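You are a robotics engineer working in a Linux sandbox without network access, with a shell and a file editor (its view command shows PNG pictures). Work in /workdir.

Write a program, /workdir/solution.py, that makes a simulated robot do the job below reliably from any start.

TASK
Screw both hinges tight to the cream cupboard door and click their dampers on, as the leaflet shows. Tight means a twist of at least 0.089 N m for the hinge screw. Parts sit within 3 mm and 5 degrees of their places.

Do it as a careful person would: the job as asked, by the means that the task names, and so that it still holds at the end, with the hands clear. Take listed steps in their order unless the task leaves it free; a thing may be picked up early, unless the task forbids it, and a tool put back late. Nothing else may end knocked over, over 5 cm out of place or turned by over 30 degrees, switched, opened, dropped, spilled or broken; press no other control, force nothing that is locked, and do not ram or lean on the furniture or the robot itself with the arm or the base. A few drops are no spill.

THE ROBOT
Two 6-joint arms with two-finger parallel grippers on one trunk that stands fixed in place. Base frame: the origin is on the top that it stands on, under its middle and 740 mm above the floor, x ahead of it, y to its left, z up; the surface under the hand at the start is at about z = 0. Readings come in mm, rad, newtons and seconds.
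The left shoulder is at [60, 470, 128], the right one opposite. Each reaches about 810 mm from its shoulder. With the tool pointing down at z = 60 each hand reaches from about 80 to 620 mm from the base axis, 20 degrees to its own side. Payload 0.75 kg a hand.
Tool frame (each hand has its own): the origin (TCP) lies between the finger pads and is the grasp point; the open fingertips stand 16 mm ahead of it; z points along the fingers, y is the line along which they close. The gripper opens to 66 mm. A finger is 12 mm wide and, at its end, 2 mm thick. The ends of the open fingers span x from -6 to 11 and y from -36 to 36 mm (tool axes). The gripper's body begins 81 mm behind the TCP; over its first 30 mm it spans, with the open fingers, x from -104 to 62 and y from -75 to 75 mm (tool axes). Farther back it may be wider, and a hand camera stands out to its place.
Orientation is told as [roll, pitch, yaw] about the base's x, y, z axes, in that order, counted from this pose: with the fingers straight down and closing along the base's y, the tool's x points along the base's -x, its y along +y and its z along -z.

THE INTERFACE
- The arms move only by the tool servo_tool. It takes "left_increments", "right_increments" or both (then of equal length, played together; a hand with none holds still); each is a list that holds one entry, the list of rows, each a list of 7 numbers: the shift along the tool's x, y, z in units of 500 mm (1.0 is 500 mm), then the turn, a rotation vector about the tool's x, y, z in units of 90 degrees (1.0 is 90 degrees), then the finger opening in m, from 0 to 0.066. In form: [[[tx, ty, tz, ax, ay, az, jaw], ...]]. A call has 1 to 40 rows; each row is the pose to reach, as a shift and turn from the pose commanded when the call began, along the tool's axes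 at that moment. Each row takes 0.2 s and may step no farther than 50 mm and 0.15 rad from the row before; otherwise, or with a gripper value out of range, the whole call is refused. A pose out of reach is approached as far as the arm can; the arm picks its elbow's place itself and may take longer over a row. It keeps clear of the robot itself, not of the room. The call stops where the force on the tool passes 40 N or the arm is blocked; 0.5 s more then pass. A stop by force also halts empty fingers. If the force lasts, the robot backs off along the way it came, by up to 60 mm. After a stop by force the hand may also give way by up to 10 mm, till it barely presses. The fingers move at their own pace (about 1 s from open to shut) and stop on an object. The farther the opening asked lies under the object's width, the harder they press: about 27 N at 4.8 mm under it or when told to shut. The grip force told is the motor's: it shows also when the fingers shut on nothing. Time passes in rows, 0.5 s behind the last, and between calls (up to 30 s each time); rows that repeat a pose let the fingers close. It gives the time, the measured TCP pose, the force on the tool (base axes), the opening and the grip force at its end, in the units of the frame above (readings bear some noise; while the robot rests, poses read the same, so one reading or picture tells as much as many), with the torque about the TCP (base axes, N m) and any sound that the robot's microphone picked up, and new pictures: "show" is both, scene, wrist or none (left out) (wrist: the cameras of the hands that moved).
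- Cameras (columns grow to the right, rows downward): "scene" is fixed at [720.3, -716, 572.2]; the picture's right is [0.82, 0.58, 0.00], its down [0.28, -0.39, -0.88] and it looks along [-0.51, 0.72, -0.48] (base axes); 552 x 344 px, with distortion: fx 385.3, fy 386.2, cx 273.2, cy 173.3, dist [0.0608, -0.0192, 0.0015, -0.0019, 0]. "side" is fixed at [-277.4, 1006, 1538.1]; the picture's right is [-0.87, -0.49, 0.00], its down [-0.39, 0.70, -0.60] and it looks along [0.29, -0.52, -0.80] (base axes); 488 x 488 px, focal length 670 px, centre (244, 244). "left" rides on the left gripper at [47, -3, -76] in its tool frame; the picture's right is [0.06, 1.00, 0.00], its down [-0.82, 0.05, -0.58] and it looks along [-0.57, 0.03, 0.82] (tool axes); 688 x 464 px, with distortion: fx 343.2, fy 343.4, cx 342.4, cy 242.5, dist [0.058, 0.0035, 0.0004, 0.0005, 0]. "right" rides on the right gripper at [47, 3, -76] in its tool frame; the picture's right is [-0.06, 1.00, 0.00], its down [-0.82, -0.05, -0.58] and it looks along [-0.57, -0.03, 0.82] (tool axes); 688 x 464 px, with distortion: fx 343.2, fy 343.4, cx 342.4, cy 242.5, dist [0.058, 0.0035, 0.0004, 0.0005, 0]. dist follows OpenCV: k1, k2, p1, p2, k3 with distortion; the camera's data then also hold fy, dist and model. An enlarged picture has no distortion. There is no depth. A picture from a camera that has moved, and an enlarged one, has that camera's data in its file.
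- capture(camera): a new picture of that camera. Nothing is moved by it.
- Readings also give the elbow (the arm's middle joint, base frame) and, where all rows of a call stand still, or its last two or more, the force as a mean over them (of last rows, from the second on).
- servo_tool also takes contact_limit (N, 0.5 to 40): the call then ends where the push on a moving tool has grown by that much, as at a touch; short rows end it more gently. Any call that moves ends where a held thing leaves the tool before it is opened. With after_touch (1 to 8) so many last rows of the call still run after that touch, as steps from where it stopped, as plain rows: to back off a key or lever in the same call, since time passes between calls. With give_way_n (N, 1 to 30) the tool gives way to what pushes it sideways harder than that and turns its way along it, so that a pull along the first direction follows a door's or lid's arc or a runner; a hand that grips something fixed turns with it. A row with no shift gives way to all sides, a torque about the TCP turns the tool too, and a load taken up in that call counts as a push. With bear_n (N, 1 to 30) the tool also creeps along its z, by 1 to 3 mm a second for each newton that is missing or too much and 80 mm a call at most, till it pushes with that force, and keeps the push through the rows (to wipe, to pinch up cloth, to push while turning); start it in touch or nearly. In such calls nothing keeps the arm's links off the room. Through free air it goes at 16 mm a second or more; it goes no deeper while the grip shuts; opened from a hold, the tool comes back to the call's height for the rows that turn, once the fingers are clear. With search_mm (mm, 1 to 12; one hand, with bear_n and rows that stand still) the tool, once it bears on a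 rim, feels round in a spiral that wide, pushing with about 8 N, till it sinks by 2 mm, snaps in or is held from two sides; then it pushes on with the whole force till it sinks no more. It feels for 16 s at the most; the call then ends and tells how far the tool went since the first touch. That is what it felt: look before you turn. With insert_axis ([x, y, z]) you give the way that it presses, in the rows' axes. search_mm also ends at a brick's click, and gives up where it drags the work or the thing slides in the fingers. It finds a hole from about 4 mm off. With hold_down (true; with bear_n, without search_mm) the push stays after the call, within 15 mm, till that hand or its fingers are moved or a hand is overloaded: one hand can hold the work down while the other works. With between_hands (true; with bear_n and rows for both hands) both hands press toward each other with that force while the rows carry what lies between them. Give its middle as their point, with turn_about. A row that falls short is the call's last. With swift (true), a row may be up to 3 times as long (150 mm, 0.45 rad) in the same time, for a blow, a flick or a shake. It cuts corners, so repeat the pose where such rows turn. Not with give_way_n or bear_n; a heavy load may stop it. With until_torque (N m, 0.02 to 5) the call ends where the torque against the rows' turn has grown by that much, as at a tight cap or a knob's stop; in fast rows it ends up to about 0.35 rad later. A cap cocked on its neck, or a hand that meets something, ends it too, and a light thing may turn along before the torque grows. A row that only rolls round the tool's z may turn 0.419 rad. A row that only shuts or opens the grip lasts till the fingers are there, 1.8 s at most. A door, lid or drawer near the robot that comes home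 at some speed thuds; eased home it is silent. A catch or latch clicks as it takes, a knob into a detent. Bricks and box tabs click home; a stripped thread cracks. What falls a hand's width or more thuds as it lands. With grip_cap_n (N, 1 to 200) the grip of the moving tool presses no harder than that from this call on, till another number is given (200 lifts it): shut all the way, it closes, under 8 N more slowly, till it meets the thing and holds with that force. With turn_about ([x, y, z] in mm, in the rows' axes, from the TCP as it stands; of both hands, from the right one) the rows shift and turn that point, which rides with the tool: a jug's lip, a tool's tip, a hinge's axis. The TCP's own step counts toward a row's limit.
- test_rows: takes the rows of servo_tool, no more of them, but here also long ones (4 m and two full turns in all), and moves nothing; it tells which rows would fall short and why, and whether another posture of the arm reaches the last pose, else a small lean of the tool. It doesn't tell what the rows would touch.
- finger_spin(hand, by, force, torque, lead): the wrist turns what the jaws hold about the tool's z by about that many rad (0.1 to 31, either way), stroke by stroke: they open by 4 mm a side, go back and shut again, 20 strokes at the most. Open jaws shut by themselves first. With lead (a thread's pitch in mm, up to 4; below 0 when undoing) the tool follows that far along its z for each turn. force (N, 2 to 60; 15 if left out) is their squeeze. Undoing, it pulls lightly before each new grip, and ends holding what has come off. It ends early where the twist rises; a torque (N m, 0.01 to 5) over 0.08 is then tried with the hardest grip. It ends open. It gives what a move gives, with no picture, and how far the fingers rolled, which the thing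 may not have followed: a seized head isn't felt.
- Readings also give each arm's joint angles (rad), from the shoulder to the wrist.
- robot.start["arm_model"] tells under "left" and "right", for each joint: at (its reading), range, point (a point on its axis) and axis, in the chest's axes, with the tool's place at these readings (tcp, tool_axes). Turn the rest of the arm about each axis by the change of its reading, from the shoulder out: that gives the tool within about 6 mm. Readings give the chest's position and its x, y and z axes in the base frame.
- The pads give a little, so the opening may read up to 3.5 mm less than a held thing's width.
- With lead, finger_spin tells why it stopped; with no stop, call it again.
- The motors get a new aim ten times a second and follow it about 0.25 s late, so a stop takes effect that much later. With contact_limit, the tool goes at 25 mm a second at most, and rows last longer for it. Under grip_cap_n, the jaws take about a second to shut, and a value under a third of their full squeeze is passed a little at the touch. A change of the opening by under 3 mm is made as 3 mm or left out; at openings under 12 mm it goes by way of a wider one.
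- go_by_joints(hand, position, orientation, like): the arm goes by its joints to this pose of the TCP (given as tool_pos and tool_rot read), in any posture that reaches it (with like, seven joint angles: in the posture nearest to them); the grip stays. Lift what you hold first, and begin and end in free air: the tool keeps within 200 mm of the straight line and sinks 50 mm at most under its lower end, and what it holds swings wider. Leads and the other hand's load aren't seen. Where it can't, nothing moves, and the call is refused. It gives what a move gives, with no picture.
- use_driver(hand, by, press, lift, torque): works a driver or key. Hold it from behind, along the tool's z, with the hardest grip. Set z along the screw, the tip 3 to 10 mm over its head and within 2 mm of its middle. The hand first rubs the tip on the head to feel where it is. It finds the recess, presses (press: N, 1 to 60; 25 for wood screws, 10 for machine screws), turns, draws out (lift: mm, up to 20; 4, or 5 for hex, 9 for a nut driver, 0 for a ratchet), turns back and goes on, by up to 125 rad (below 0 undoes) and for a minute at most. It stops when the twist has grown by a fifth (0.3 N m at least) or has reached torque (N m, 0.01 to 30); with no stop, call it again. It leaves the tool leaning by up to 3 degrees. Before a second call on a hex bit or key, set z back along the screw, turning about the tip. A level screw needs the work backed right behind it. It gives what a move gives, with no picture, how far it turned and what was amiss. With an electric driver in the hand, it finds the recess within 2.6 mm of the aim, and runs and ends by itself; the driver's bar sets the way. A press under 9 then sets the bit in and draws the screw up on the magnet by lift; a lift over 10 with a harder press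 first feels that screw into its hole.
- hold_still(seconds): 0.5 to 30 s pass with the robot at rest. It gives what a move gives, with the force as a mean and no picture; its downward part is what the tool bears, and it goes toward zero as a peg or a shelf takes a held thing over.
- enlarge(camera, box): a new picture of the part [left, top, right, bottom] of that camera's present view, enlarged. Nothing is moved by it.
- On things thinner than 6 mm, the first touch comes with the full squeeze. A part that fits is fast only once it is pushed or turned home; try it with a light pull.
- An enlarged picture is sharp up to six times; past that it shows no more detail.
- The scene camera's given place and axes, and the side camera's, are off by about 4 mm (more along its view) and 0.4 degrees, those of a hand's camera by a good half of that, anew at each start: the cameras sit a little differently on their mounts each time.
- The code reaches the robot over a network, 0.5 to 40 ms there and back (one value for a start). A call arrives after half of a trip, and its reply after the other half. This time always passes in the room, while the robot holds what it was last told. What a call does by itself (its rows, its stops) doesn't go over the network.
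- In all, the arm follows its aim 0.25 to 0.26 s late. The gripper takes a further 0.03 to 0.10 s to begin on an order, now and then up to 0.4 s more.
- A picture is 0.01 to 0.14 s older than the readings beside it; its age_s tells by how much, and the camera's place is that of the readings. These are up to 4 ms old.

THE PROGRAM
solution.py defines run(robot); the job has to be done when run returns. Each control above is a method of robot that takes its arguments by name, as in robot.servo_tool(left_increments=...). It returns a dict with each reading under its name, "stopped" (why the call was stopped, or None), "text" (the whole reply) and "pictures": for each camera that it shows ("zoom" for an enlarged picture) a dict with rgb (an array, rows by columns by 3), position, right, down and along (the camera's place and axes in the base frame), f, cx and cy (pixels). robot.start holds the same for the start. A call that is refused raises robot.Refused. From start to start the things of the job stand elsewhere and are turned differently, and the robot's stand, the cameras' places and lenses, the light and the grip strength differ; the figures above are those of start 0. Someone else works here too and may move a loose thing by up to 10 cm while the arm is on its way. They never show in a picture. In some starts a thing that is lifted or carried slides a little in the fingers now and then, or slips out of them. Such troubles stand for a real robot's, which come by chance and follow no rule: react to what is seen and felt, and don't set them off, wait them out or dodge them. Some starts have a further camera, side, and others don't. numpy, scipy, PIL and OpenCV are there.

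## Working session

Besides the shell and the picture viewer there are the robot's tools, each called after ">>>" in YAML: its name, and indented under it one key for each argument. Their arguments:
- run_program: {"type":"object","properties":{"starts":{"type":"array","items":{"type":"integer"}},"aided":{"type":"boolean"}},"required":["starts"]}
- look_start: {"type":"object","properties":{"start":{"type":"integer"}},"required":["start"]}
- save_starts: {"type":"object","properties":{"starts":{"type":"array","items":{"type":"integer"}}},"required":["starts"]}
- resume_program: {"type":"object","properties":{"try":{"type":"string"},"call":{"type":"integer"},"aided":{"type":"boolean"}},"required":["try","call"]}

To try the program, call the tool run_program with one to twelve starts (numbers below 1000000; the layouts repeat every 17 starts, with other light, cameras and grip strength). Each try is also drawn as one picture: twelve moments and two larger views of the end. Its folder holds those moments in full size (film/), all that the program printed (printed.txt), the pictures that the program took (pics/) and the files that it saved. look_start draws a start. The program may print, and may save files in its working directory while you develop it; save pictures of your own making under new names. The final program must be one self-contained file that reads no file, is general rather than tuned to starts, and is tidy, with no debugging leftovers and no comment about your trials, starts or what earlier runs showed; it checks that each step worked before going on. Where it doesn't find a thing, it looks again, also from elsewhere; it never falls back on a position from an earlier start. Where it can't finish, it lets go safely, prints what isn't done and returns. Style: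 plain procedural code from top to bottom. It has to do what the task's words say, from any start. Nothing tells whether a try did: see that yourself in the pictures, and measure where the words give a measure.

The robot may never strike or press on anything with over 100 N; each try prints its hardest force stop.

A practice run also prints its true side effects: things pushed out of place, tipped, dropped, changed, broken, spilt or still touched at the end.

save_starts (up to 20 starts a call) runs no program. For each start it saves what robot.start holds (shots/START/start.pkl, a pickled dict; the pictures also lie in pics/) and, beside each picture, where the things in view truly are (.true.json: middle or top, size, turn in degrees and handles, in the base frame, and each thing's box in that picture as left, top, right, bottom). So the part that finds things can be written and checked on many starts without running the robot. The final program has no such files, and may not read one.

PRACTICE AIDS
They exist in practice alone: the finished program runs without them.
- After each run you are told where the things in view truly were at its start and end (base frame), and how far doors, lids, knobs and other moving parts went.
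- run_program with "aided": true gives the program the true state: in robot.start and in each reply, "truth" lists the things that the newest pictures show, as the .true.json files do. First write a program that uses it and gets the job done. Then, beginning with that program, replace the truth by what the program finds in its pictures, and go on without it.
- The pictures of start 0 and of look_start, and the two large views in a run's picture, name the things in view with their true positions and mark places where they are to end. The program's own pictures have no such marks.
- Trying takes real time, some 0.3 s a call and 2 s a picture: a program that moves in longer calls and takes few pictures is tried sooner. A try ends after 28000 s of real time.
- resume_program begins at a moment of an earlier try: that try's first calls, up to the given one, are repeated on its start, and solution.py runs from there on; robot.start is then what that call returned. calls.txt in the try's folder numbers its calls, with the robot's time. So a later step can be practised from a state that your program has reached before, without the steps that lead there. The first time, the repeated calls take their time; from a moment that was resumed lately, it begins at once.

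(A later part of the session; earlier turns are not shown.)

```bash
cd /workdir; cat src/e_room.py; cat src/z_run.py
```

```text
# ---------------------------------------------------------------- a height map of the bench, and routes over it

CELL = 3.0
CORNER = np.array([-450.0, -720.0, 0.0])
CELLS = grid(np.arange(270), np.arange(480), [0]).reshape(270, 480, 3) * CELL + CORNER
FLOOR = np.where(np.all(abs(CELLS[..., :2]) < DOOR_HALF, -1), DOOR_TOP, 0.0)
LOW = 32.0          # no loose part or batten is higher
TALL = 275.0        # nothing on the bench is higher
PARKED = {1: np.array([0, -0.49, 1.68, 0, 1.65, 0]), -1: np.array([0, -0.7, 2.3, 0, -0.45, 0])}


def cell_of(points):
    index = np.round((np.asarray(points)[..., :2] - CORNER[:2]) / CELL).astype(int)
    return np.clip(index[..., 0], 0, FLOOR.shape[0] - 1), np.clip(index[..., 1], 0, FLOOR.shape[1] - 1)


def disc(centre, radius):
    return norm(CELLS[..., :2] - np.asarray(centre)[:2], axis=-1) < radius


def widened(heights, margin):
    size = 2 * int(round(margin / CELL)) + 1
    return cv2.dilate(heights.astype(np.float32), cv2.getStructuringElement(cv2.MORPH_ELLIPSE, (size, size)))


def footprint(points, margin):
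    mask = np.zeros(FLOOR.shape, np.uint8)
    cv2.fillConvexPoly(mask, cv2.convexHull(np.column_stack(cell_of(points)[::-1]).astype(np.int32)), 1)
    return widened(mask, margin) > 0


def update_heights(job):
    job['heights'] = np.maximum(job['tall'], FLOOR + LOW * job['occupied'])
    job['padded'] = widened(job['heights'], 15)
    job['roomy'] = np.maximum(job['padded'], LOW) + 8
    job['snug'] = np.maximum(job['heights'], LOW) + 3


def shell(x0, x1, y0, y1, z0, z1, spacing=16):
    """Points on the faces of a box."""
    points = grid(*[np.linspace(a, b, int((b - a) / spacing) + 2) for a, b in ((x0, x1), (y0, y1), (z0, z1))])
    return points[np.any((points == [x0, y0, z0]) | (points == [x1, y1, z1]), axis=1)]


HAND_POINTS = np.vstack([shell(-25, 25, -75, 75, -97, -72), shell(41, 62, -12, 12, -93, -70),
                         shell(-118, -40, -23, 23, -136, -92), shell(-36, 36, -36, 36, -235, -100, 30)])
FOOT_RADIUS = 113.0
FOOT_HEIGHT = 89.0
ROOM = np.array([10, 62, 45])       # what a hand keeps off its arm's foot, its upper arm's axis and the other arm
TIGHT = np.array([10, 0, 0])        # how much of that it may give up to reach a thing


def body_points(arm, q):
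    """Points on the hand, on what it holds and, last, on the forearm, when the motors read q."""
    corners = np.hstack([finger_points(arm['jaw'] or arm['width'], sign).reshape(4, 4, 3) for sign in (-1, 1)])
    fingers = [a + (b - a) * t for a, b in zip(corners, corners[1:]) for t in np.arange(5) / 5]
    load = [] if arm['load'] is None else [apply(arm['held'], arm['load']['hull'])]
    elbow, wrist, tool, _ = chain(arm['side'], q + arm['offset'])
    forearm = np.linspace(wrist, elbow, 8)[:, None] + 36 * grid([-1, 1], [-1, 1], [-1])
    hand = apply(tool, np.vstack([HAND_POINTS] + fingers + load))
    return apply(arm['base'], np.vstack([hand, forearm.reshape(-1, 3)]))


def shoulder_of(arm):
    return apply(arm['base'], SHOULDER[arm['side']])


def elbow_room(arm, q, points, others):
    """How much room the arm with these points has to spare toward its foot, its upper arm and some other points."""
    elbow, _, tool, _ = chain(arm['side'], q)
    half = (arm['jaw'] or arm['width']) / 2
    balls = np.array([[3, half, 7, 8], [0, half, -54, 35], [0, 55, -100, 35]])      # centre and radius
    balls = np.vstack([balls, balls * [1, -1, 1, 1]])
    centres = apply(tool, balls[:, :3]) - SHOULDER[arm['side']] * [1, 1, 0]
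    beside, above = norm(centres[:, :2], axis=1) - FOOT_RADIUS, centres[:, 2] - FOOT_HEIGHT
    off_foot = np.hypot(np.maximum(beside, 0), np.maximum(above, 0)) - balls[:, 3]
    upper_arm = apply(arm['base'], np.linspace(SHOULDER[arm['side']], elbow, 9))
    return np.array([off_foot.min(), cdist(points[:-32:2], upper_arm).min(), cdist(points[::3], others).min()]) - ROOM


def is_clear(arm, q, heights, others, slack=0):
    """Whether the arm keeps over these heights, and has its elbow room but for some slack."""
    points = body_points(arm, q)
    return np.all(points[:, 2] >= heights[cell_of(points)]) and np.all(elbow_room(arm, q, points, others) + slack > 0)


def other_points(arm):
    return body_points(arm['other'], arm['other']['q'])[::2]


def lifted(arm, q, height, back=0, aside=0):
    """The joints with the hand raised, drawn back and set aside: in a straight line, else by the shoulder alone."""
    tool = tool_at(arm, q)
    straight = joints_for(arm, shifted(tool, about_z(q[0]) @ [-back, aside, height]))
    if within_range(straight) and abs(straight - q).max() < 1.2:
        return straight
    return q + np.array([aside, -height, 0, 0, 0, 0]) / max(norm((tool[:3, 3] - shoulder_of(arm))[:2]), 250)


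def route(job, arm, goal, heights):
    """The stops of a low way over these heights to the goal's joint readings, or None."""
    others = other_points(arm)

    def open_leg(start, end, ground=heights, slack=0):
        count = int(abs(end - start).max() / 0.04) + 1
        steps = sorted(np.arange(count + 1) / count, key=lambda t: abs(t - 0.5))
        return all(is_clear(arm, start + (end - start) * t, ground, others, slack) for t in steps)

    def ways_up(q, enough):
        """The poses in the clear to which the hand can rise without coming much nearer to anything."""
        slack = np.maximum(-elbow_room(arm, q, body_points(arm, q), others), 0) + [3, 5, 12]
        ground = job['tall'] - 3 if is_clear(arm, q, job['tall'] - 3, others, slack) else FLOOR - 99
        ups = []
        for aside, back in itertools.product((0, 60, -60), (0, -50, 60, 140)):
            if len(ups) < enough:
                raised = [lifted(arm, q, height, back, aside) for height in (0, 15, 30, 55, 90, 140, 200, 280)]
                ups += [up for up in raised
                        if within_range(up, 0.0) and open_leg(up, up) and open_leg(q, up, ground, slack)]
        return ups

    def link(ups, overs):
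        """The stops from one of these poses to one of those: straight across, else with the arm drawn back."""
        for i, k in sorted(itertools.product(range(len(ups)), range(len(overs))), key=sum):
            if open_leg(ups[i], overs[k]):
                return [ups[i], overs[k]]
        drawn_back = [np.r_[q[0], PARKED[arm['bent']][1:]] for q in (arm['q'], (arm['q'] + goal) / 2, goal)]
        for via in (drawn_back[1:2], drawn_back[::2]):
            up = next((up for up in ups if open_leg(up, via[0])), None)
            over = next((over for over in overs if open_leg(via[-1], over)), None)
            if up is not None and over is not None and open_leg(via[0], via[-1]):
                return [up, *via, over]
        return None

    for enough in (3, 24) if is_clear(arm, goal, FLOOR - 9, others, TIGHT) else ():
        stops = link(ways_up(arm['q'], enough), ways_up(goal, enough))
        if stops:
            return [b for a, b in zip([arm['q']] + stops, stops + [goal]) if abs(b - a).max() > 1e-4]
    return None


def travel(robot, job, arm, goal):
    """Takes the arm to these joint readings; the other one makes way. False if there is no way or it was stopped."""
    if not arm['synced']:
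        synchronise(robot, arm)
    stops, other = route(job, arm, goal, job['roomy']), arm['other']
    if stops is None and other['load'] is None:
        way_out = route(job, other, PARKED[other['bent']], job['roomy'])
        if way_out and swing(robot, other, way_out):
            stops = route(job, arm, goal, job['roomy'])
    if stops is None:
        stops = route(job, arm, goal, job['snug'])
    return stops is not None and (not stops or swing(robot, arm, stops))


def park(robot, job, arm):
    return abs(arm['q'] - PARKED[arm['bent']]).max() < 0.1 or travel(robot, job, arm, PARKED[arm['bent']])


def effort(arm, q):
    return abs(q - arm['q']) @ [2, 2, 1.5, 1, 1, 0.6]


def leaned(yaw, toward, angle):
    """A tool rotation with the fingers swung from straight down toward a heading."""
    return turn(np.cross(-UP, level(toward)) * angle) @ attitude(yaw)


def aimed(arm, target, rotation, distance, slant):
    """The tool pose that puts the camera this far from a target, on a line of sight that slants from the fingers."""
    sight = np.array([-np.sin(slant), 0, np.cos(slant)])
    return pose(target - rotation @ (sight * distance + arm['mount'][:3, 3]), rotation)


def viewpoints(job, arm, tools):
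    """The joint readings of those tool poses that the arm can take with room to spare."""
    others = other_points(arm)
    for tool in tools:
        q = joints_for(arm, tool)
        if within_range(q, 0.1) and is_clear(arm, q, job['roomy'], others):
            yield q


def in_sight(job, eye, target):
    """Whether no tall thing and no fitted part comes between an eye and a target."""
    line = np.linspace(eye, target + direction(eye - target) * 8, 80)
    return np.all(line[:, 2] > job['tall'][cell_of(line)])


def watch_posts(job, arm, target, distances, tilts, headings=np.arange(36) * np.pi / 18):
    """Joint readings from which the camera sees a target, each with its line of sight.

    The line takes one of the headings; its length and its tilt from the vertical lie within the given ranges.
    """
    random, others, posts = job['random'], other_points(arm), []
    for _ in range(2500):
        rotation = leaned(random.uniform(-np.pi, np.pi), random.choice(headings), random.uniform(*tilts))
        sight, distance, slant = rotation[:, 2], random.uniform(*distances), random.uniform(0.25, 0.8)
        q = joints_for(arm, aimed(arm, target, rotation @ about_y(slant), distance, slant))
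        if (within_range(q, 0.1) and in_sight(job, target - sight * distance, target)
                and is_clear(arm, q, job['roomy'], others)
                and cdist(target - np.outer(np.arange(50, distance, 8), sight), others).min() > 22):
            posts.append((q, sight))
        if len(posts) > 40:
            break
    return posts


# ---------------------------------------------------------------- the job

HINGE_SLOTS = [pose(bore + UP * 2.8) for bore in BORES[::-1]]
DAMPER_ON_HINGE = pose([SOCKET, 0, 10.8])


def screw_slots(hinges):
    """Where the screws of these hinges stand before they are driven."""
    return [hinge @ pose(place + UP * SEATED) for hinge in hinges for place in SCREW_PLACES]


def without(slots, others):
    return [slot for slot in slots if not any(slot is other for other in others)]


def screw_is_in(robot, job, slot):
    """Whether a screw's head shows over the hole of a slot, at any height."""
    arm = min(job['arms'].values(), key=lambda arm: (arm['load'] is not None, norm(shoulder_of(arm) - slot[:3, 3])))
    ready_to_look(arm)
    park(robot, job, arm['other'])
    frames = [shifted(slot, -UP * depth) for depth in np.arange(0, SEATED, 2)]
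    for q, _ in watch_posts(job, arm, slot[:3, 3], (160, 280), (0.5, 1.0))[:3]:
        picture = zoom(robot, arm, slot[:3, 3], 22) if travel(robot, job, arm, q) else None
        if match(picture, head_model, frames, 3, 0.3, [1, 1, 1, 0.1, 0.1, 0.1]) is not None:
            return True
    return False


def fasten(robot, job, slots):
    """Stands a screw in each slot and drives them; one that falls out is stood up again. Gives the slots not done."""
    empty = slots
    for _ in range(3):
        empty = install(robot, job, SCREW, empty, start_screw)
        if not without(slots, empty):
            break
        slots = drive_screws(robot, job, without(slots, empty)) + empty
        if not slots or job['arms']['right']['load']:
            break
        for slot in without(slots, empty):
            if not screw_is_in(robot, job, slot):
                empty = empty + [slot]
                survey_again(robot, job, disc(slot[:3, 3], 130))
    return slots


def assemble(robot, job):
    """Takes the leaflet's steps in their order. Gives a list of what isn't done."""
    if not get_ready(robot, job):
        return ['anything, as the door was not found']
    clear_away(robot, job, SCREW, screw_slots(HINGE_SLOTS))
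    hinges = without(HINGE_SLOTS, install(robot, job, HINGE, HINGE_SLOTS, fit_hinge))
    loose = fasten(robot, job, screw_slots(hinges))
    dampers = [hinge @ DAMPER_ON_HINGE for hinge in hinges]
    if not job['arms']['right']['load']:
        dampers = install(robot, job, DAMPER, dampers, click_damper_on)
    missing = len(HINGE_SLOTS) - len(hinges)
    counts = {'hinges to set in': missing, 'screws to tighten': len(loose) + 2 * missing,
              'dampers to click on': len(dampers) + missing, 'drivers to put back': int(job['home'] is not None)}
    return [f'{count} {what}' for what, count in counts.items() if count]


def run(robot):
    job = new_job(robot)
    undone = assemble(robot, job)
    left, right = job['arms'].values()
    if park(robot, job, right):
        travel(robot, job, left, lookout(left, 1.0))
    print('Not done: ' + ', '.join(undone) if undone else 'Both hinges are screwed tight and both dampers are on.')
```

```bash
cd /workdir; ls runs/060_start305; cat runs/060_start305/printed.txt; wc -l runs/060_start305/calls.txt; head -5 runs/060_start305/calls.txt; ls runs/060_start305/pics | wc -l
```

```text
calls.txt
film
film.png
pics
printed.txt
solution.py
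Not done: 4 screws to tighten, 2 dampers to click on
1719 runs/060_start305/calls.txt
1 1.4 s servo_tool
2 2.1 s go_by_joints
3 4.7 s servo_tool
4 6.0 s servo_tool
5 6.8 s go_by_joints
726
```

```bash
cd /workdir; cat src/h_handle.py
```

```text
# ---------------------------------------------------------------- choosing grips

APPROACH = 40.0         # the height over a grip from which a hand looks at it
BY_HINGES = np.any([footprint(bore + shell(*box), 20) for bore in BORES for box in HINGE['boxes']], axis=0)


def crowding(job, arm, tool, jaw):
    """How awkward this pose is for the hand, by its joints and the things about; infinite if it can't be taken."""
    q, raised = joints_for(arm, tool), joints_for(arm, shifted(tool, UP * APPROACH))
    if not (within_range(q, 0.09) and within_range(raised, 0.06)) or abs(q - raised).max() > 0.6:
        return np.inf
    hand = dict(arm, jaw=jaw, load=None)
    points = body_points(hand, q)
    finger_ends = norm(points - tool[:3, 3], axis=1) < jaw / 2 + 25
    depths = job['heights'][cell_of(points)] - points[:, 2]
    room = elbow_room(hand, q, points, shoulder_of(arm['other'])[None])
    if (depths[~finger_ends].max() > -3 or np.any(room + TIGHT < 0)
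            or np.any(points[:, 2] < np.maximum(job['tall'], FLOOR)[cell_of(points)] - 3)):
        return np.inf
    near_misses = np.clip(job['padded'][cell_of(points)] + 6 - points[:, 2], 0, 10)[~finger_ends]
    limits = np.r_[q - LOWEST, HIGHEST - q, abs(q[4]) - 0.2]
    near_failures = sum(np.exp(-(norm(q - failure) / 0.25) ** 2) for failure in arm['failures'])
    return (0.01 * np.maximum(depths[finger_ends], 0).sum() + 0.02 * near_misses.sum() + 0.4 * max(4 - room[0], 0)
            + 20 * np.maximum(0.3 - limits, 0).sum() + 0.3 * abs(q[3]) + 6 * near_failures)


def screw_view_cost(job, arm, tool, slot):
    """How ill this pose suits lining a screw up. The hand has to see the hole, and leave the other one a side view."""
    eye, hole = apply(tool, arm['mount'][:3, 3]) + UP * SCREW['lead_in'], apply(slot, SCREW_HOLE)
    if eye[2] <= slot[2, 3] + 18 or not in_sight(job, eye, hole):
        return np.inf
    toward_other = direction((eye - hole)[:2]) @ direction((shoulder_of(arm['other']) - hole)[:2])
    return 10 * max(toward_other - 0.7, 0) + 8 * max(0.9 - joints_for(arm, tool)[4], 0)


def best_place(job, arm, kind, grip, slot):
    """The cost and pose of the easiest way in which the arm can set a part into a slot with this grip."""
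    ways = [(np.inf, None)]
    for place in (slot @ pose(rotation=about_z(angle)) for angle in kind['turns']):
        cost = screw_view_cost(job, arm, place @ grip, slot) if kind is SCREW else 0
        if cost < np.inf:
            ways.append((cost + crowding(job, arm, place @ grip, kind['opening']), place))
    return min(ways, key=lambda way: way[0])


def list_ways(job, kind, slots):
    """For each arm and grip that can fill one of the slots, the earlier the better: cost, arm, grip and slot."""
    ways = []
    for arm, (rank, grip) in itertools.product(job['arms'].values(), enumerate(kind['grips'])):
        costs = [best_place(job, arm, kind, grip, slot)[0] + 10 * order for order, slot in enumerate(slots)]
        if min(costs) < np.inf:
            ways.append((min(costs) + 0.7 * rank, arm, grip, int(np.argmin(costs))))
    return ways


def direct_way(job, kind, frame, ways):
    """The cheapest of the ways for a part that lies at this pose."""
    ways = [(cost + crowding(job, arm, frame @ grip, kind['opening']), arm, grip, slot)
            for cost, arm, grip, slot in ways]
    return min([(np.inf, None, None, None)] + ways, key=lambda way: way[0])


def relay_way(job, kind, frame, takers, ways, rest):
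    """Cost, arm, grip and a free spot where one of the takers can lay the part down, to be fitted in one of the ways.

    Without ways any spot will do.
    """
    free = ~BY_HINGES & (widened(job['occupied'] | ~job['bench'], 18 + kind['size'] / 10) == 0)
    cells, best = CELLS[free], (np.inf, None, None, None)
    nearness = np.exp(-norm(cells - middle_of(kind, frame), axis=1) / (3 * kind['size'] + 60))
    found = 0
    for place in job['random'].choice(cells, 1500, p=nearness / nearness.sum()) if len(cells) and takers else []:
        spot = resting(place, job['random'].uniform(-np.pi, np.pi), rest)
        if not free[cell_of(apply(spot, kind['hull']))].all():
            continue
        cost = norm((spot - frame)[:3, 3]) / 100 + FLOOR[cell_of(place)] / 4
        if ways is not None:
            cost += direct_way(job, kind, spot, ways)[0]
        for first_cost, arm, grip in takers if cost < np.inf else []:
            total = cost + first_cost + crowding(job, arm, spot @ grip, kind['opening'])
            best = min(best, (total, arm, grip, spot), key=lambda way: way[0])
        found += cost < np.inf and best[0] < np.inf
        if found > 40:
            break
    return best


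def skewed(frame, grip, angle):
    """A grip on a lying part, turned about the vertical. The fingers turn the part into line as they shut."""
    return inverse(frame) @ swivelled(pose(), apply(frame @ grip, [0, 0, 13]), about_z(angle)) @ frame @ grip


def list_takers(job, kind, frame):
    """The easiest ways to take up a part that lies at this pose, whatever comes after: cost, arm and grip."""
    holds = [(0.3 * rank + 15 * skew ** 2, skewed(frame, hold, skew + reverse))
             for rank, hold in enumerate(kind['grips'])
             for skew in (0, 0.55, -0.55, 0.8, -0.8) for reverse in (0, np.pi)]
    takers = [(crowding(job, arm, frame @ hold, kind['opening']) + cost, arm, hold)
              for arm in job['arms'].values() for cost, hold in holds]
    return sorted((taker for taker in takers if taker[0] < np.inf), key=lambda taker: taker[0])[:8]


def choose_way(job, kind, frame, ways):
    """The arm and grip for a loose part, and the slot that it goes to; no slot if it has to be laid down first."""
    cost, arm, grip, index = direct_way(job, kind, frame, ways)
    if cost < min([way[0] for way in ways] + [np.inf]) + 6:
        return arm, grip, index
    relay = relay_way(job, kind, frame, list_takers(job, kind, frame), ways, kind['rests'][0])
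    return (arm, grip, index) if cost <= relay[0] + 1 else (relay[1], relay[2], None)


# ---------------------------------------------------------------- picking up and laying down


def holding(arm):
    return arm['load'] is not None and abs(arm['width'] - arm['load']['width']) < 1.5 + 0.08 * arm['load']['width']


def load_now(arm):
    return tool_now(arm) @ arm['held']


def find_load(picture, arm, model):
    """Measures in a picture of the hand's own camera how the load sits in the fingers. False if it doesn't show."""
    kind, frame = arm['load'], load_now(arm)
    if kind is SCREW and picture is not None:
        picture = roughened(picture, frame[:3, 3])
    frames = [frame @ slip for slip in kind['slips']]
    found = match(picture, model, frames, 6, 0.5 * kind['grain'], kind['slack'], tool_now(arm)[:3, :3])
    if found is not None:
        arm['held'] = inverse(tool_now(arm)) @ (aligned(found[:3, 3], found[:3, 2], frame) if kind is SCREW else found)
    return found is not None


def check_grip(robot, arm):
    """Whether the load is still in the fingers and shows there; notes how it sits."""
    if not holding(arm):
        return False
    kind = arm['load']
    picture = zoom(robot, arm, middle_of(kind, load_now(arm)), 0.55 * kind['size'] + 4)
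    return find_load(picture, arm, kind['model'])


def let_go(robot, arm, height=APPROACH):
    """Opens the fingers without a jerk and takes the hand up and away."""
    opening, arm['load'], arm['weight'] = arm['load']['opening'], None, 0.0
    relax(robot, arm)
    set_jaw(robot, arm, opening)
    rise(robot, arm, height, 8)


def approach(robot, job, arm, kind, frame, grip):
    """Takes the open hand over a part that was seen at this pose. Gives its pose as seen from there, or None."""
    ready_to_look(arm)
    above = joints_for(arm, shifted(frame @ grip, UP * APPROACH))
    if not is_clear(arm, above, widened(job['tall'], 6), other_points(arm)):
        set_jaw(robot, arm, kind['opening'])
    if not travel(robot, job, arm, above):
        return None
    middle = middle_of(kind, frame)
    frames = [swivelled(pose(), middle, about_z(step * yaw_step(kind))) @ frame for step in range(-4, 5)]
    return find_lying(zoom(robot, arm, middle, 0.55 * kind['size'] + 12), kind, frames, 12, 0.7 * kind['grain'])


def pick(robot, job, arm, kind, frame, grip):
    """Takes up the part under the hand. False if the grip fails."""
    arm['jaw'], above = kind['opening'], 6 + kind['lead_in'] / 2
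    goal = shifted(frame @ grip, UP * above)
    plunge = hover(robot, arm, goal, [0, 0, 12], 0.4 + kind['accuracy'], above + kind['touch'])
    skew = wrap(2 * (heading((frame @ grip)[:3, 1]) - heading(frame[:3, 1]))) / 2
    arm['load'], arm['held'], arm['heard'] = kind, inverse(skewed(frame, grip, -skew)), ''
    if plunge and play(robot, arm, plunge):
        set_jaw(robot, arm, 0)
    if not holding(arm):
        let_go(robot, arm)
        return False
    mark(job, kind, frame, False)
    rise(robot, arm, 28, 6)
    check_grip(robot, arm)
    return True


def carry(robot, job, arm, place):
    """Takes the load to a pose and measures its grip there."""
    goal = joints_for(arm, place @ inverse(arm['held']))
    return holding(arm) and travel(robot, job, arm, goal) and check_grip(robot, arm)


def free_spot(job, arm, ways):
    """A pose on the bench for the load: lying ready to be fitted, else lying in any way, else just as it is held."""
    kind, frame = arm['load'], load_now(arm)
    as_held = pose(-UP * (kind['hull'] @ frame[2, :3]).min(), frame[:3, :3])
    for rest, wanted in ((kind['rests'][0], ways), (kind['rests'][0], None), (as_held, None)):
        spot = relay_way(job, kind, frame, [(0, arm, inverse(arm['held']))], wanted, rest)[3]
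        if spot is not None:
            return spot
    return None


def lay_down(robot, job, arm, ways):
    """Lays the load on a free spot from which it can be fitted. Gives its pose there, or None if it was lost."""
    kind, spot = arm['load'], None
    for _ in range(4):
        if holding(arm):
            spot = free_spot(job, arm, ways)
        if spot is not None and holding(arm):
            carry(robot, job, arm, shifted(spot, UP * 25))
            if norm(gap(spot, load_now(arm))[:2]) < 20 + 0.2 * kind['size']:
                break
        spot = None
    if holding(arm):
        if spot is None or not within_range(joints_for(arm, spot @ inverse(arm['held'])), 0.0):
            points = body_points(arm, arm['q'])
            spot = shifted(load_now(arm), -UP * (points[:, 2] - np.maximum(FLOOR, job['tall'])[cell_of(points)]).min())
        slide(robot, arm, shifted(spot @ inverse(arm['held']), -UP * 2.5), 6)
    placed = holding(arm)
    let_go(robot, arm, APPROACH if placed else 5)
    if placed:
        mark(job, kind, spot, True)
    return spot if placed else None


# ---------------------------------------------------------------- fitting parts

FINGERTIPS = np.array([2.0, 0.0, 16.0])
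SCREW_HOLE = np.array([0, 0, -9.8])         # the hole in the flange, from under the head of a screw that stands in it


def line_up(robot, arm, place, depth):
    """Holds the load's nose right over its place. Gives the aims that take it a depth past that place, or None."""
    kind = arm['load']
    goal = shifted(place, UP * kind['lead_in']) @ inverse(arm['held'])
    return hover(robot, arm, goal, apply(arm['held'], kind['nose']), kind['accuracy'], kind['lead_in'] + depth)


def nose_miss(arm, place):
    return apply(load_now(arm), arm['load']['nose']) - apply(place, arm['load']['nose'])


def can_place(job, arm, place):
    """Whether the hand can take its load to this pose, as that now sits in the fingers."""
    return crowding(job, arm, place @ inverse(arm['held']), arm['load']['opening']) < np.inf


def press_till_snap(robot, arm, point, forces):
    """Pushes a point of the tool down harder and harder till something is heard to snap in."""
    aim = arm['aim']
    for force in forces:
        aims = [aim + strain(arm, arm['q'], -UP * push, point) for push in (force - 2, force, force)]
        if 'snap' in arm['heard'] or not play(robot, arm, aims):
            break
    return 'snap' in arm['heard']


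def bring_over(robot, job, arm, slot):
    """Carries the load to a little over a slot. Gives the pose that it is to take there, or None."""
    cost, place = best_place(job, arm, arm['load'], inverse(arm['held']), slot)
    if cost < np.inf and carry(robot, job, arm, shifted(place, UP * (16 + arm['load']['lead_in']))):
        return place
    return None


def set_in(robot, job, arm, slot, forces):
    """Lowers the load into a slot, a little off the middle if it stays out. The fingers stay shut."""
    kind = arm['load']
    for offset in probes(1.3):
        for _ in range(3):
            if not can_place(job, arm, slot):
                return False
            plunge, before = line_up(robot, arm, shifted(slot, offset), 3.5), nose_miss(arm, slot)
            if not plunge or not check_grip(robot, arm):
                return False
            if norm(nose_miss(arm, slot) - before) < 2 * kind['accuracy']:
                break
        play(robot, arm, plunge)
        snapped = press_till_snap(robot, arm, apply(arm['held'], kind['nose']), forces)
        if snapped or holding(arm) and nose_miss(arm, slot)[2] < 2.8:
            return True
        rise(robot, arm, kind['lead_in'], 5)
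        if not check_grip(robot, arm):
            return False
    return False


def seen_near(robot, arm, kind, slot):
    """The pose of a part at or near its slot, as the hand over it sees it, or None."""
    set_jaw(robot, arm, 66)
    picture = zoom(robot, arm, middle_of(kind, slot), 0.55 * kind['size'] + 10)
    return match(picture, kind['model'], [slot], 6, 0.6 * kind['grain'], [2, 2, 2, 0.06, 0.06, 0.06])


def is_in(frame, slot):
    return frame is not None and norm(gap(slot, frame)[:3]) < 3 and norm(gap(slot, frame)[3:]) < 0.07


def fit_hinge(robot, job, arm, slot):
    """Sets the held hinge into its bore and lets go. True if it then lies flat in it."""
    if bring_over(robot, job, arm, slot) is None or not set_in(robot, job, arm, slot, []):
        return False
    let_go(robot, arm)
    return is_in(seen_near(robot, arm, HINGE, slot), slot)


def post_watcher(robot, job, watcher, target, first_eye):
    """Takes a hand to where its camera sees a target from low down, across the line of sight of a first eye."""
    first = heading(target - first_eye)
    ready_to_look(watcher)
    headings = first + np.outer([-1, 1], np.arange(0.7, 2.5, 0.1)).ravel()
    posts = watch_posts(job, watcher, target, (160, 280), (0.7, 1.2), headings)
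    posts.sort(key=lambda post: 0.02 * effort(watcher, post[0]) + 0.5 * abs(post[1][2])
               - abs(np.sin(heading(post[1]) - first)))
    return any(travel(robot, job, watcher, q) for q, _ in posts[:4])


def sight_screw(robot, arm, hole):
    """Measures the held screw against its hole with both hands' cameras. Gives the hand that can't see, or None."""
    watcher = arm['other']
    own, side = (zoom(robot, viewer, hole[:3, 3] + UP * 9, 19) for viewer in (arm, watcher))
    if not register(own, arm, screw_hole_model, hole, 4, 0.3) or not find_load(own, arm, screw_model):
        return arm
    if not register(side, watcher, screw_hole_model, hole, 4, 0.3):
        return watcher
    frame, side = load_now(arm), without_fingers(roughened(side, hole[:3, 3]), arm)
    frames = [swivelled(frame, [0, 0, -8], about_y(pitch)) for pitch in np.arange(-6, 7) * 0.08]
    again = match(side, shank_model, frames, 6, 0.3, [1, 1, 1, 0.05, 0.05, 0.05])
    if again is None:
        return watcher
    arm['held'] = inverse(tool_now(arm)) @ placed_by_two_views(side, again, own, frame, -SCREW_LENGTH)
    return None


def push_screw_in(robot, job, arm, place):
    """Lines the held screw up with its hole and pushes it in. False if the hand has to go about it in another way."""
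    hole, blind, misses = pose(apply(place, SCREW_HOLE)), arm['other'], 0
    for attempt in range(10):
        if misses > 2 or not holding(arm) or not can_place(job, arm, place):
            break
        if blind is arm['other'] and not post_watcher(robot, job, blind, hole[:3, 3], camera_now(arm)[:3, 3]):
            break
        plunge = line_up(robot, arm, place, 3)
        if not plunge:
            break
        blind = sight_screw(robot, arm, hole)
        misses += blind is not None
        upright = load_now(arm)[2, 2] > np.cos(0.1)
        if blind is None and upright and norm(nose_miss(arm, place)[:2]) < 0.45 + 0.05 * attempt:
            play(robot, arm, plunge[:-1])
            if holding(arm) and find_load(zoom(robot, arm, place[:3, 3], 15), arm, started_model):
                miss = gap(load_now(arm), place)
                if miss[2] < 1.5 and norm(miss[:2]) < 2:
                    return play(robot, arm, plunge[-1:])
            rise(robot, arm, SCREW['lead_in'] + 3, 5)
            check_grip(robot, arm)
    rise(robot, arm, 12, 5)
    return False


def screw_stands(robot, arm, slot):
    """Whether the hand's camera shows a screw upright in a slot."""
    picture = zoom(robot, arm, slot[:3, 3], 15)
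    for view in [] if picture is None else [roughened(picture, slot[:3, 3]), picture]:
        frame = match(view, started_model, [slot], 3, 0.3, [1, 1, 1, 0.1, 0.1, 0.1])
        if frame is not None and frame[2, 2] > np.cos(0.2):
            return True
    return False


def start_screw(robot, job, arm, slot):
    """Stands the held screw in its hole while the other hand watches, and lets go. True if it stays standing."""
    for _ in range(3):
        place = bring_over(robot, job, arm, slot) if park(robot, job, arm['other']) else None
        if place is None:
            break
        if push_screw_in(robot, job, arm, place):
            let_go(robot, arm)
            return screw_stands(robot, arm['other'], slot)
        arm['failures'].append(joints_for(arm, place @ inverse(arm['held'])))
    return False


def click_damper_on(robot, job, arm, slot):
    """Presses the held damper onto its hinge, with the fingertips if the grip is too weak. True if it snaps in."""
    arm['heard'] = ''
    if bring_over(robot, job, arm, slot) is None or not set_in(robot, job, arm, slot, (6, 10, 14, 18)):
        return False
    grip = slot @ inverse(arm['held'])
    let_go(robot, arm)
    if 'snap' not in arm['heard'] and is_in(seen_near(robot, arm, DAMPER, slot), slot):
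        set_jaw(robot, arm, 10)
        on_top = pose(apply(slot, UP * DAMPER_TOP), grip[:3, :3]) @ pose(-FINGERTIPS)
        plunge = hover(robot, arm, shifted(on_top, UP * 8), FINGERTIPS, 1.0, 9)
        if plunge and play(robot, arm, plunge):
            press_till_snap(robot, arm, FINGERTIPS, (8, 14, 20, 25, 30))
        rise(robot, arm, APPROACH, 8)
    return 'snap' in arm['heard']


def find_again(robot, job, kind, place):
    """The pose of a part that was last known to be near this place. Without it, the map is renewed round the place."""
    frame = inspect(robot, job, kind, place, 16 + 0.4 * kind['size'])
    if frame is None:
        survey_again(robot, job, disc(place, 130 + kind['size'] / 2))
    return frame


def install(robot, job, kind, slots, fit):
    """Fills the slots with loose parts of a kind. Gives the slots that stay empty."""
    slots, frame = list(slots), None
    job['tried'][:] = False
    for _ in range(7 * len(slots) + 6):
        frame = find_part(robot, job, kind) if slots and frame is None else frame
        if frame is None:
            break
        ways = list_ways(job, kind, slots)
        arm, grip, index = choose_way(job, kind, frame, ways)
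        if arm is None:
            frame = None
            continue
        park(robot, job, arm['other'])
        seen = approach(robot, job, arm, kind, frame, grip)
        if seen is not None and crowding(job, arm, seen @ grip, kind['opening']) == np.inf:
            frame = seen
        elif seen is None or not pick(robot, job, arm, kind, seen, grip):
            arm['failures'].append(joints_for(arm, frame @ grip))
            frame = find_again(robot, job, kind, middle_of(kind, frame))
        elif index is not None and fit(robot, job, arm, slots[index]):
            mark_fitted(job, kind, slots.pop(index))
            frame = None
        else:
            frame = lay_down(robot, job, arm, ways) if arm['load'] else None
            if frame is None:
                frame = find_again(robot, job, kind, middle_of(kind, load_now(arm)))
    return slots


def clear_away(robot, job, kind, slots):
    """Lays those loose parts of a kind elsewhere that no hand could get at once the hinges are in."""
    job['tried'] = ~BY_HINGES
    for _ in range(8):
        place = hint(job, kind)
        if place is None:
            break
        frame = inspect(robot, job, kind, place, 8 + 0.4 * kind['size'])
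        in_the_way = frame is not None and BY_HINGES[cell_of(middle_of(kind, frame))]
        takers = list_takers(job, kind, frame) if in_the_way else []
        if not takers:
            job['tried'] |= disc(place, kind['patch'])
            continue
        _, arm, grip = takers[0]
        park(robot, job, arm['other'])
        seen = approach(robot, job, arm, kind, frame, grip)
        if seen is not None and pick(robot, job, arm, kind, seen, grip):
            lay_down(robot, job, arm, list_ways(job, kind, slots))
        else:
            arm['failures'].append(joints_for(arm, frame @ grip))
```

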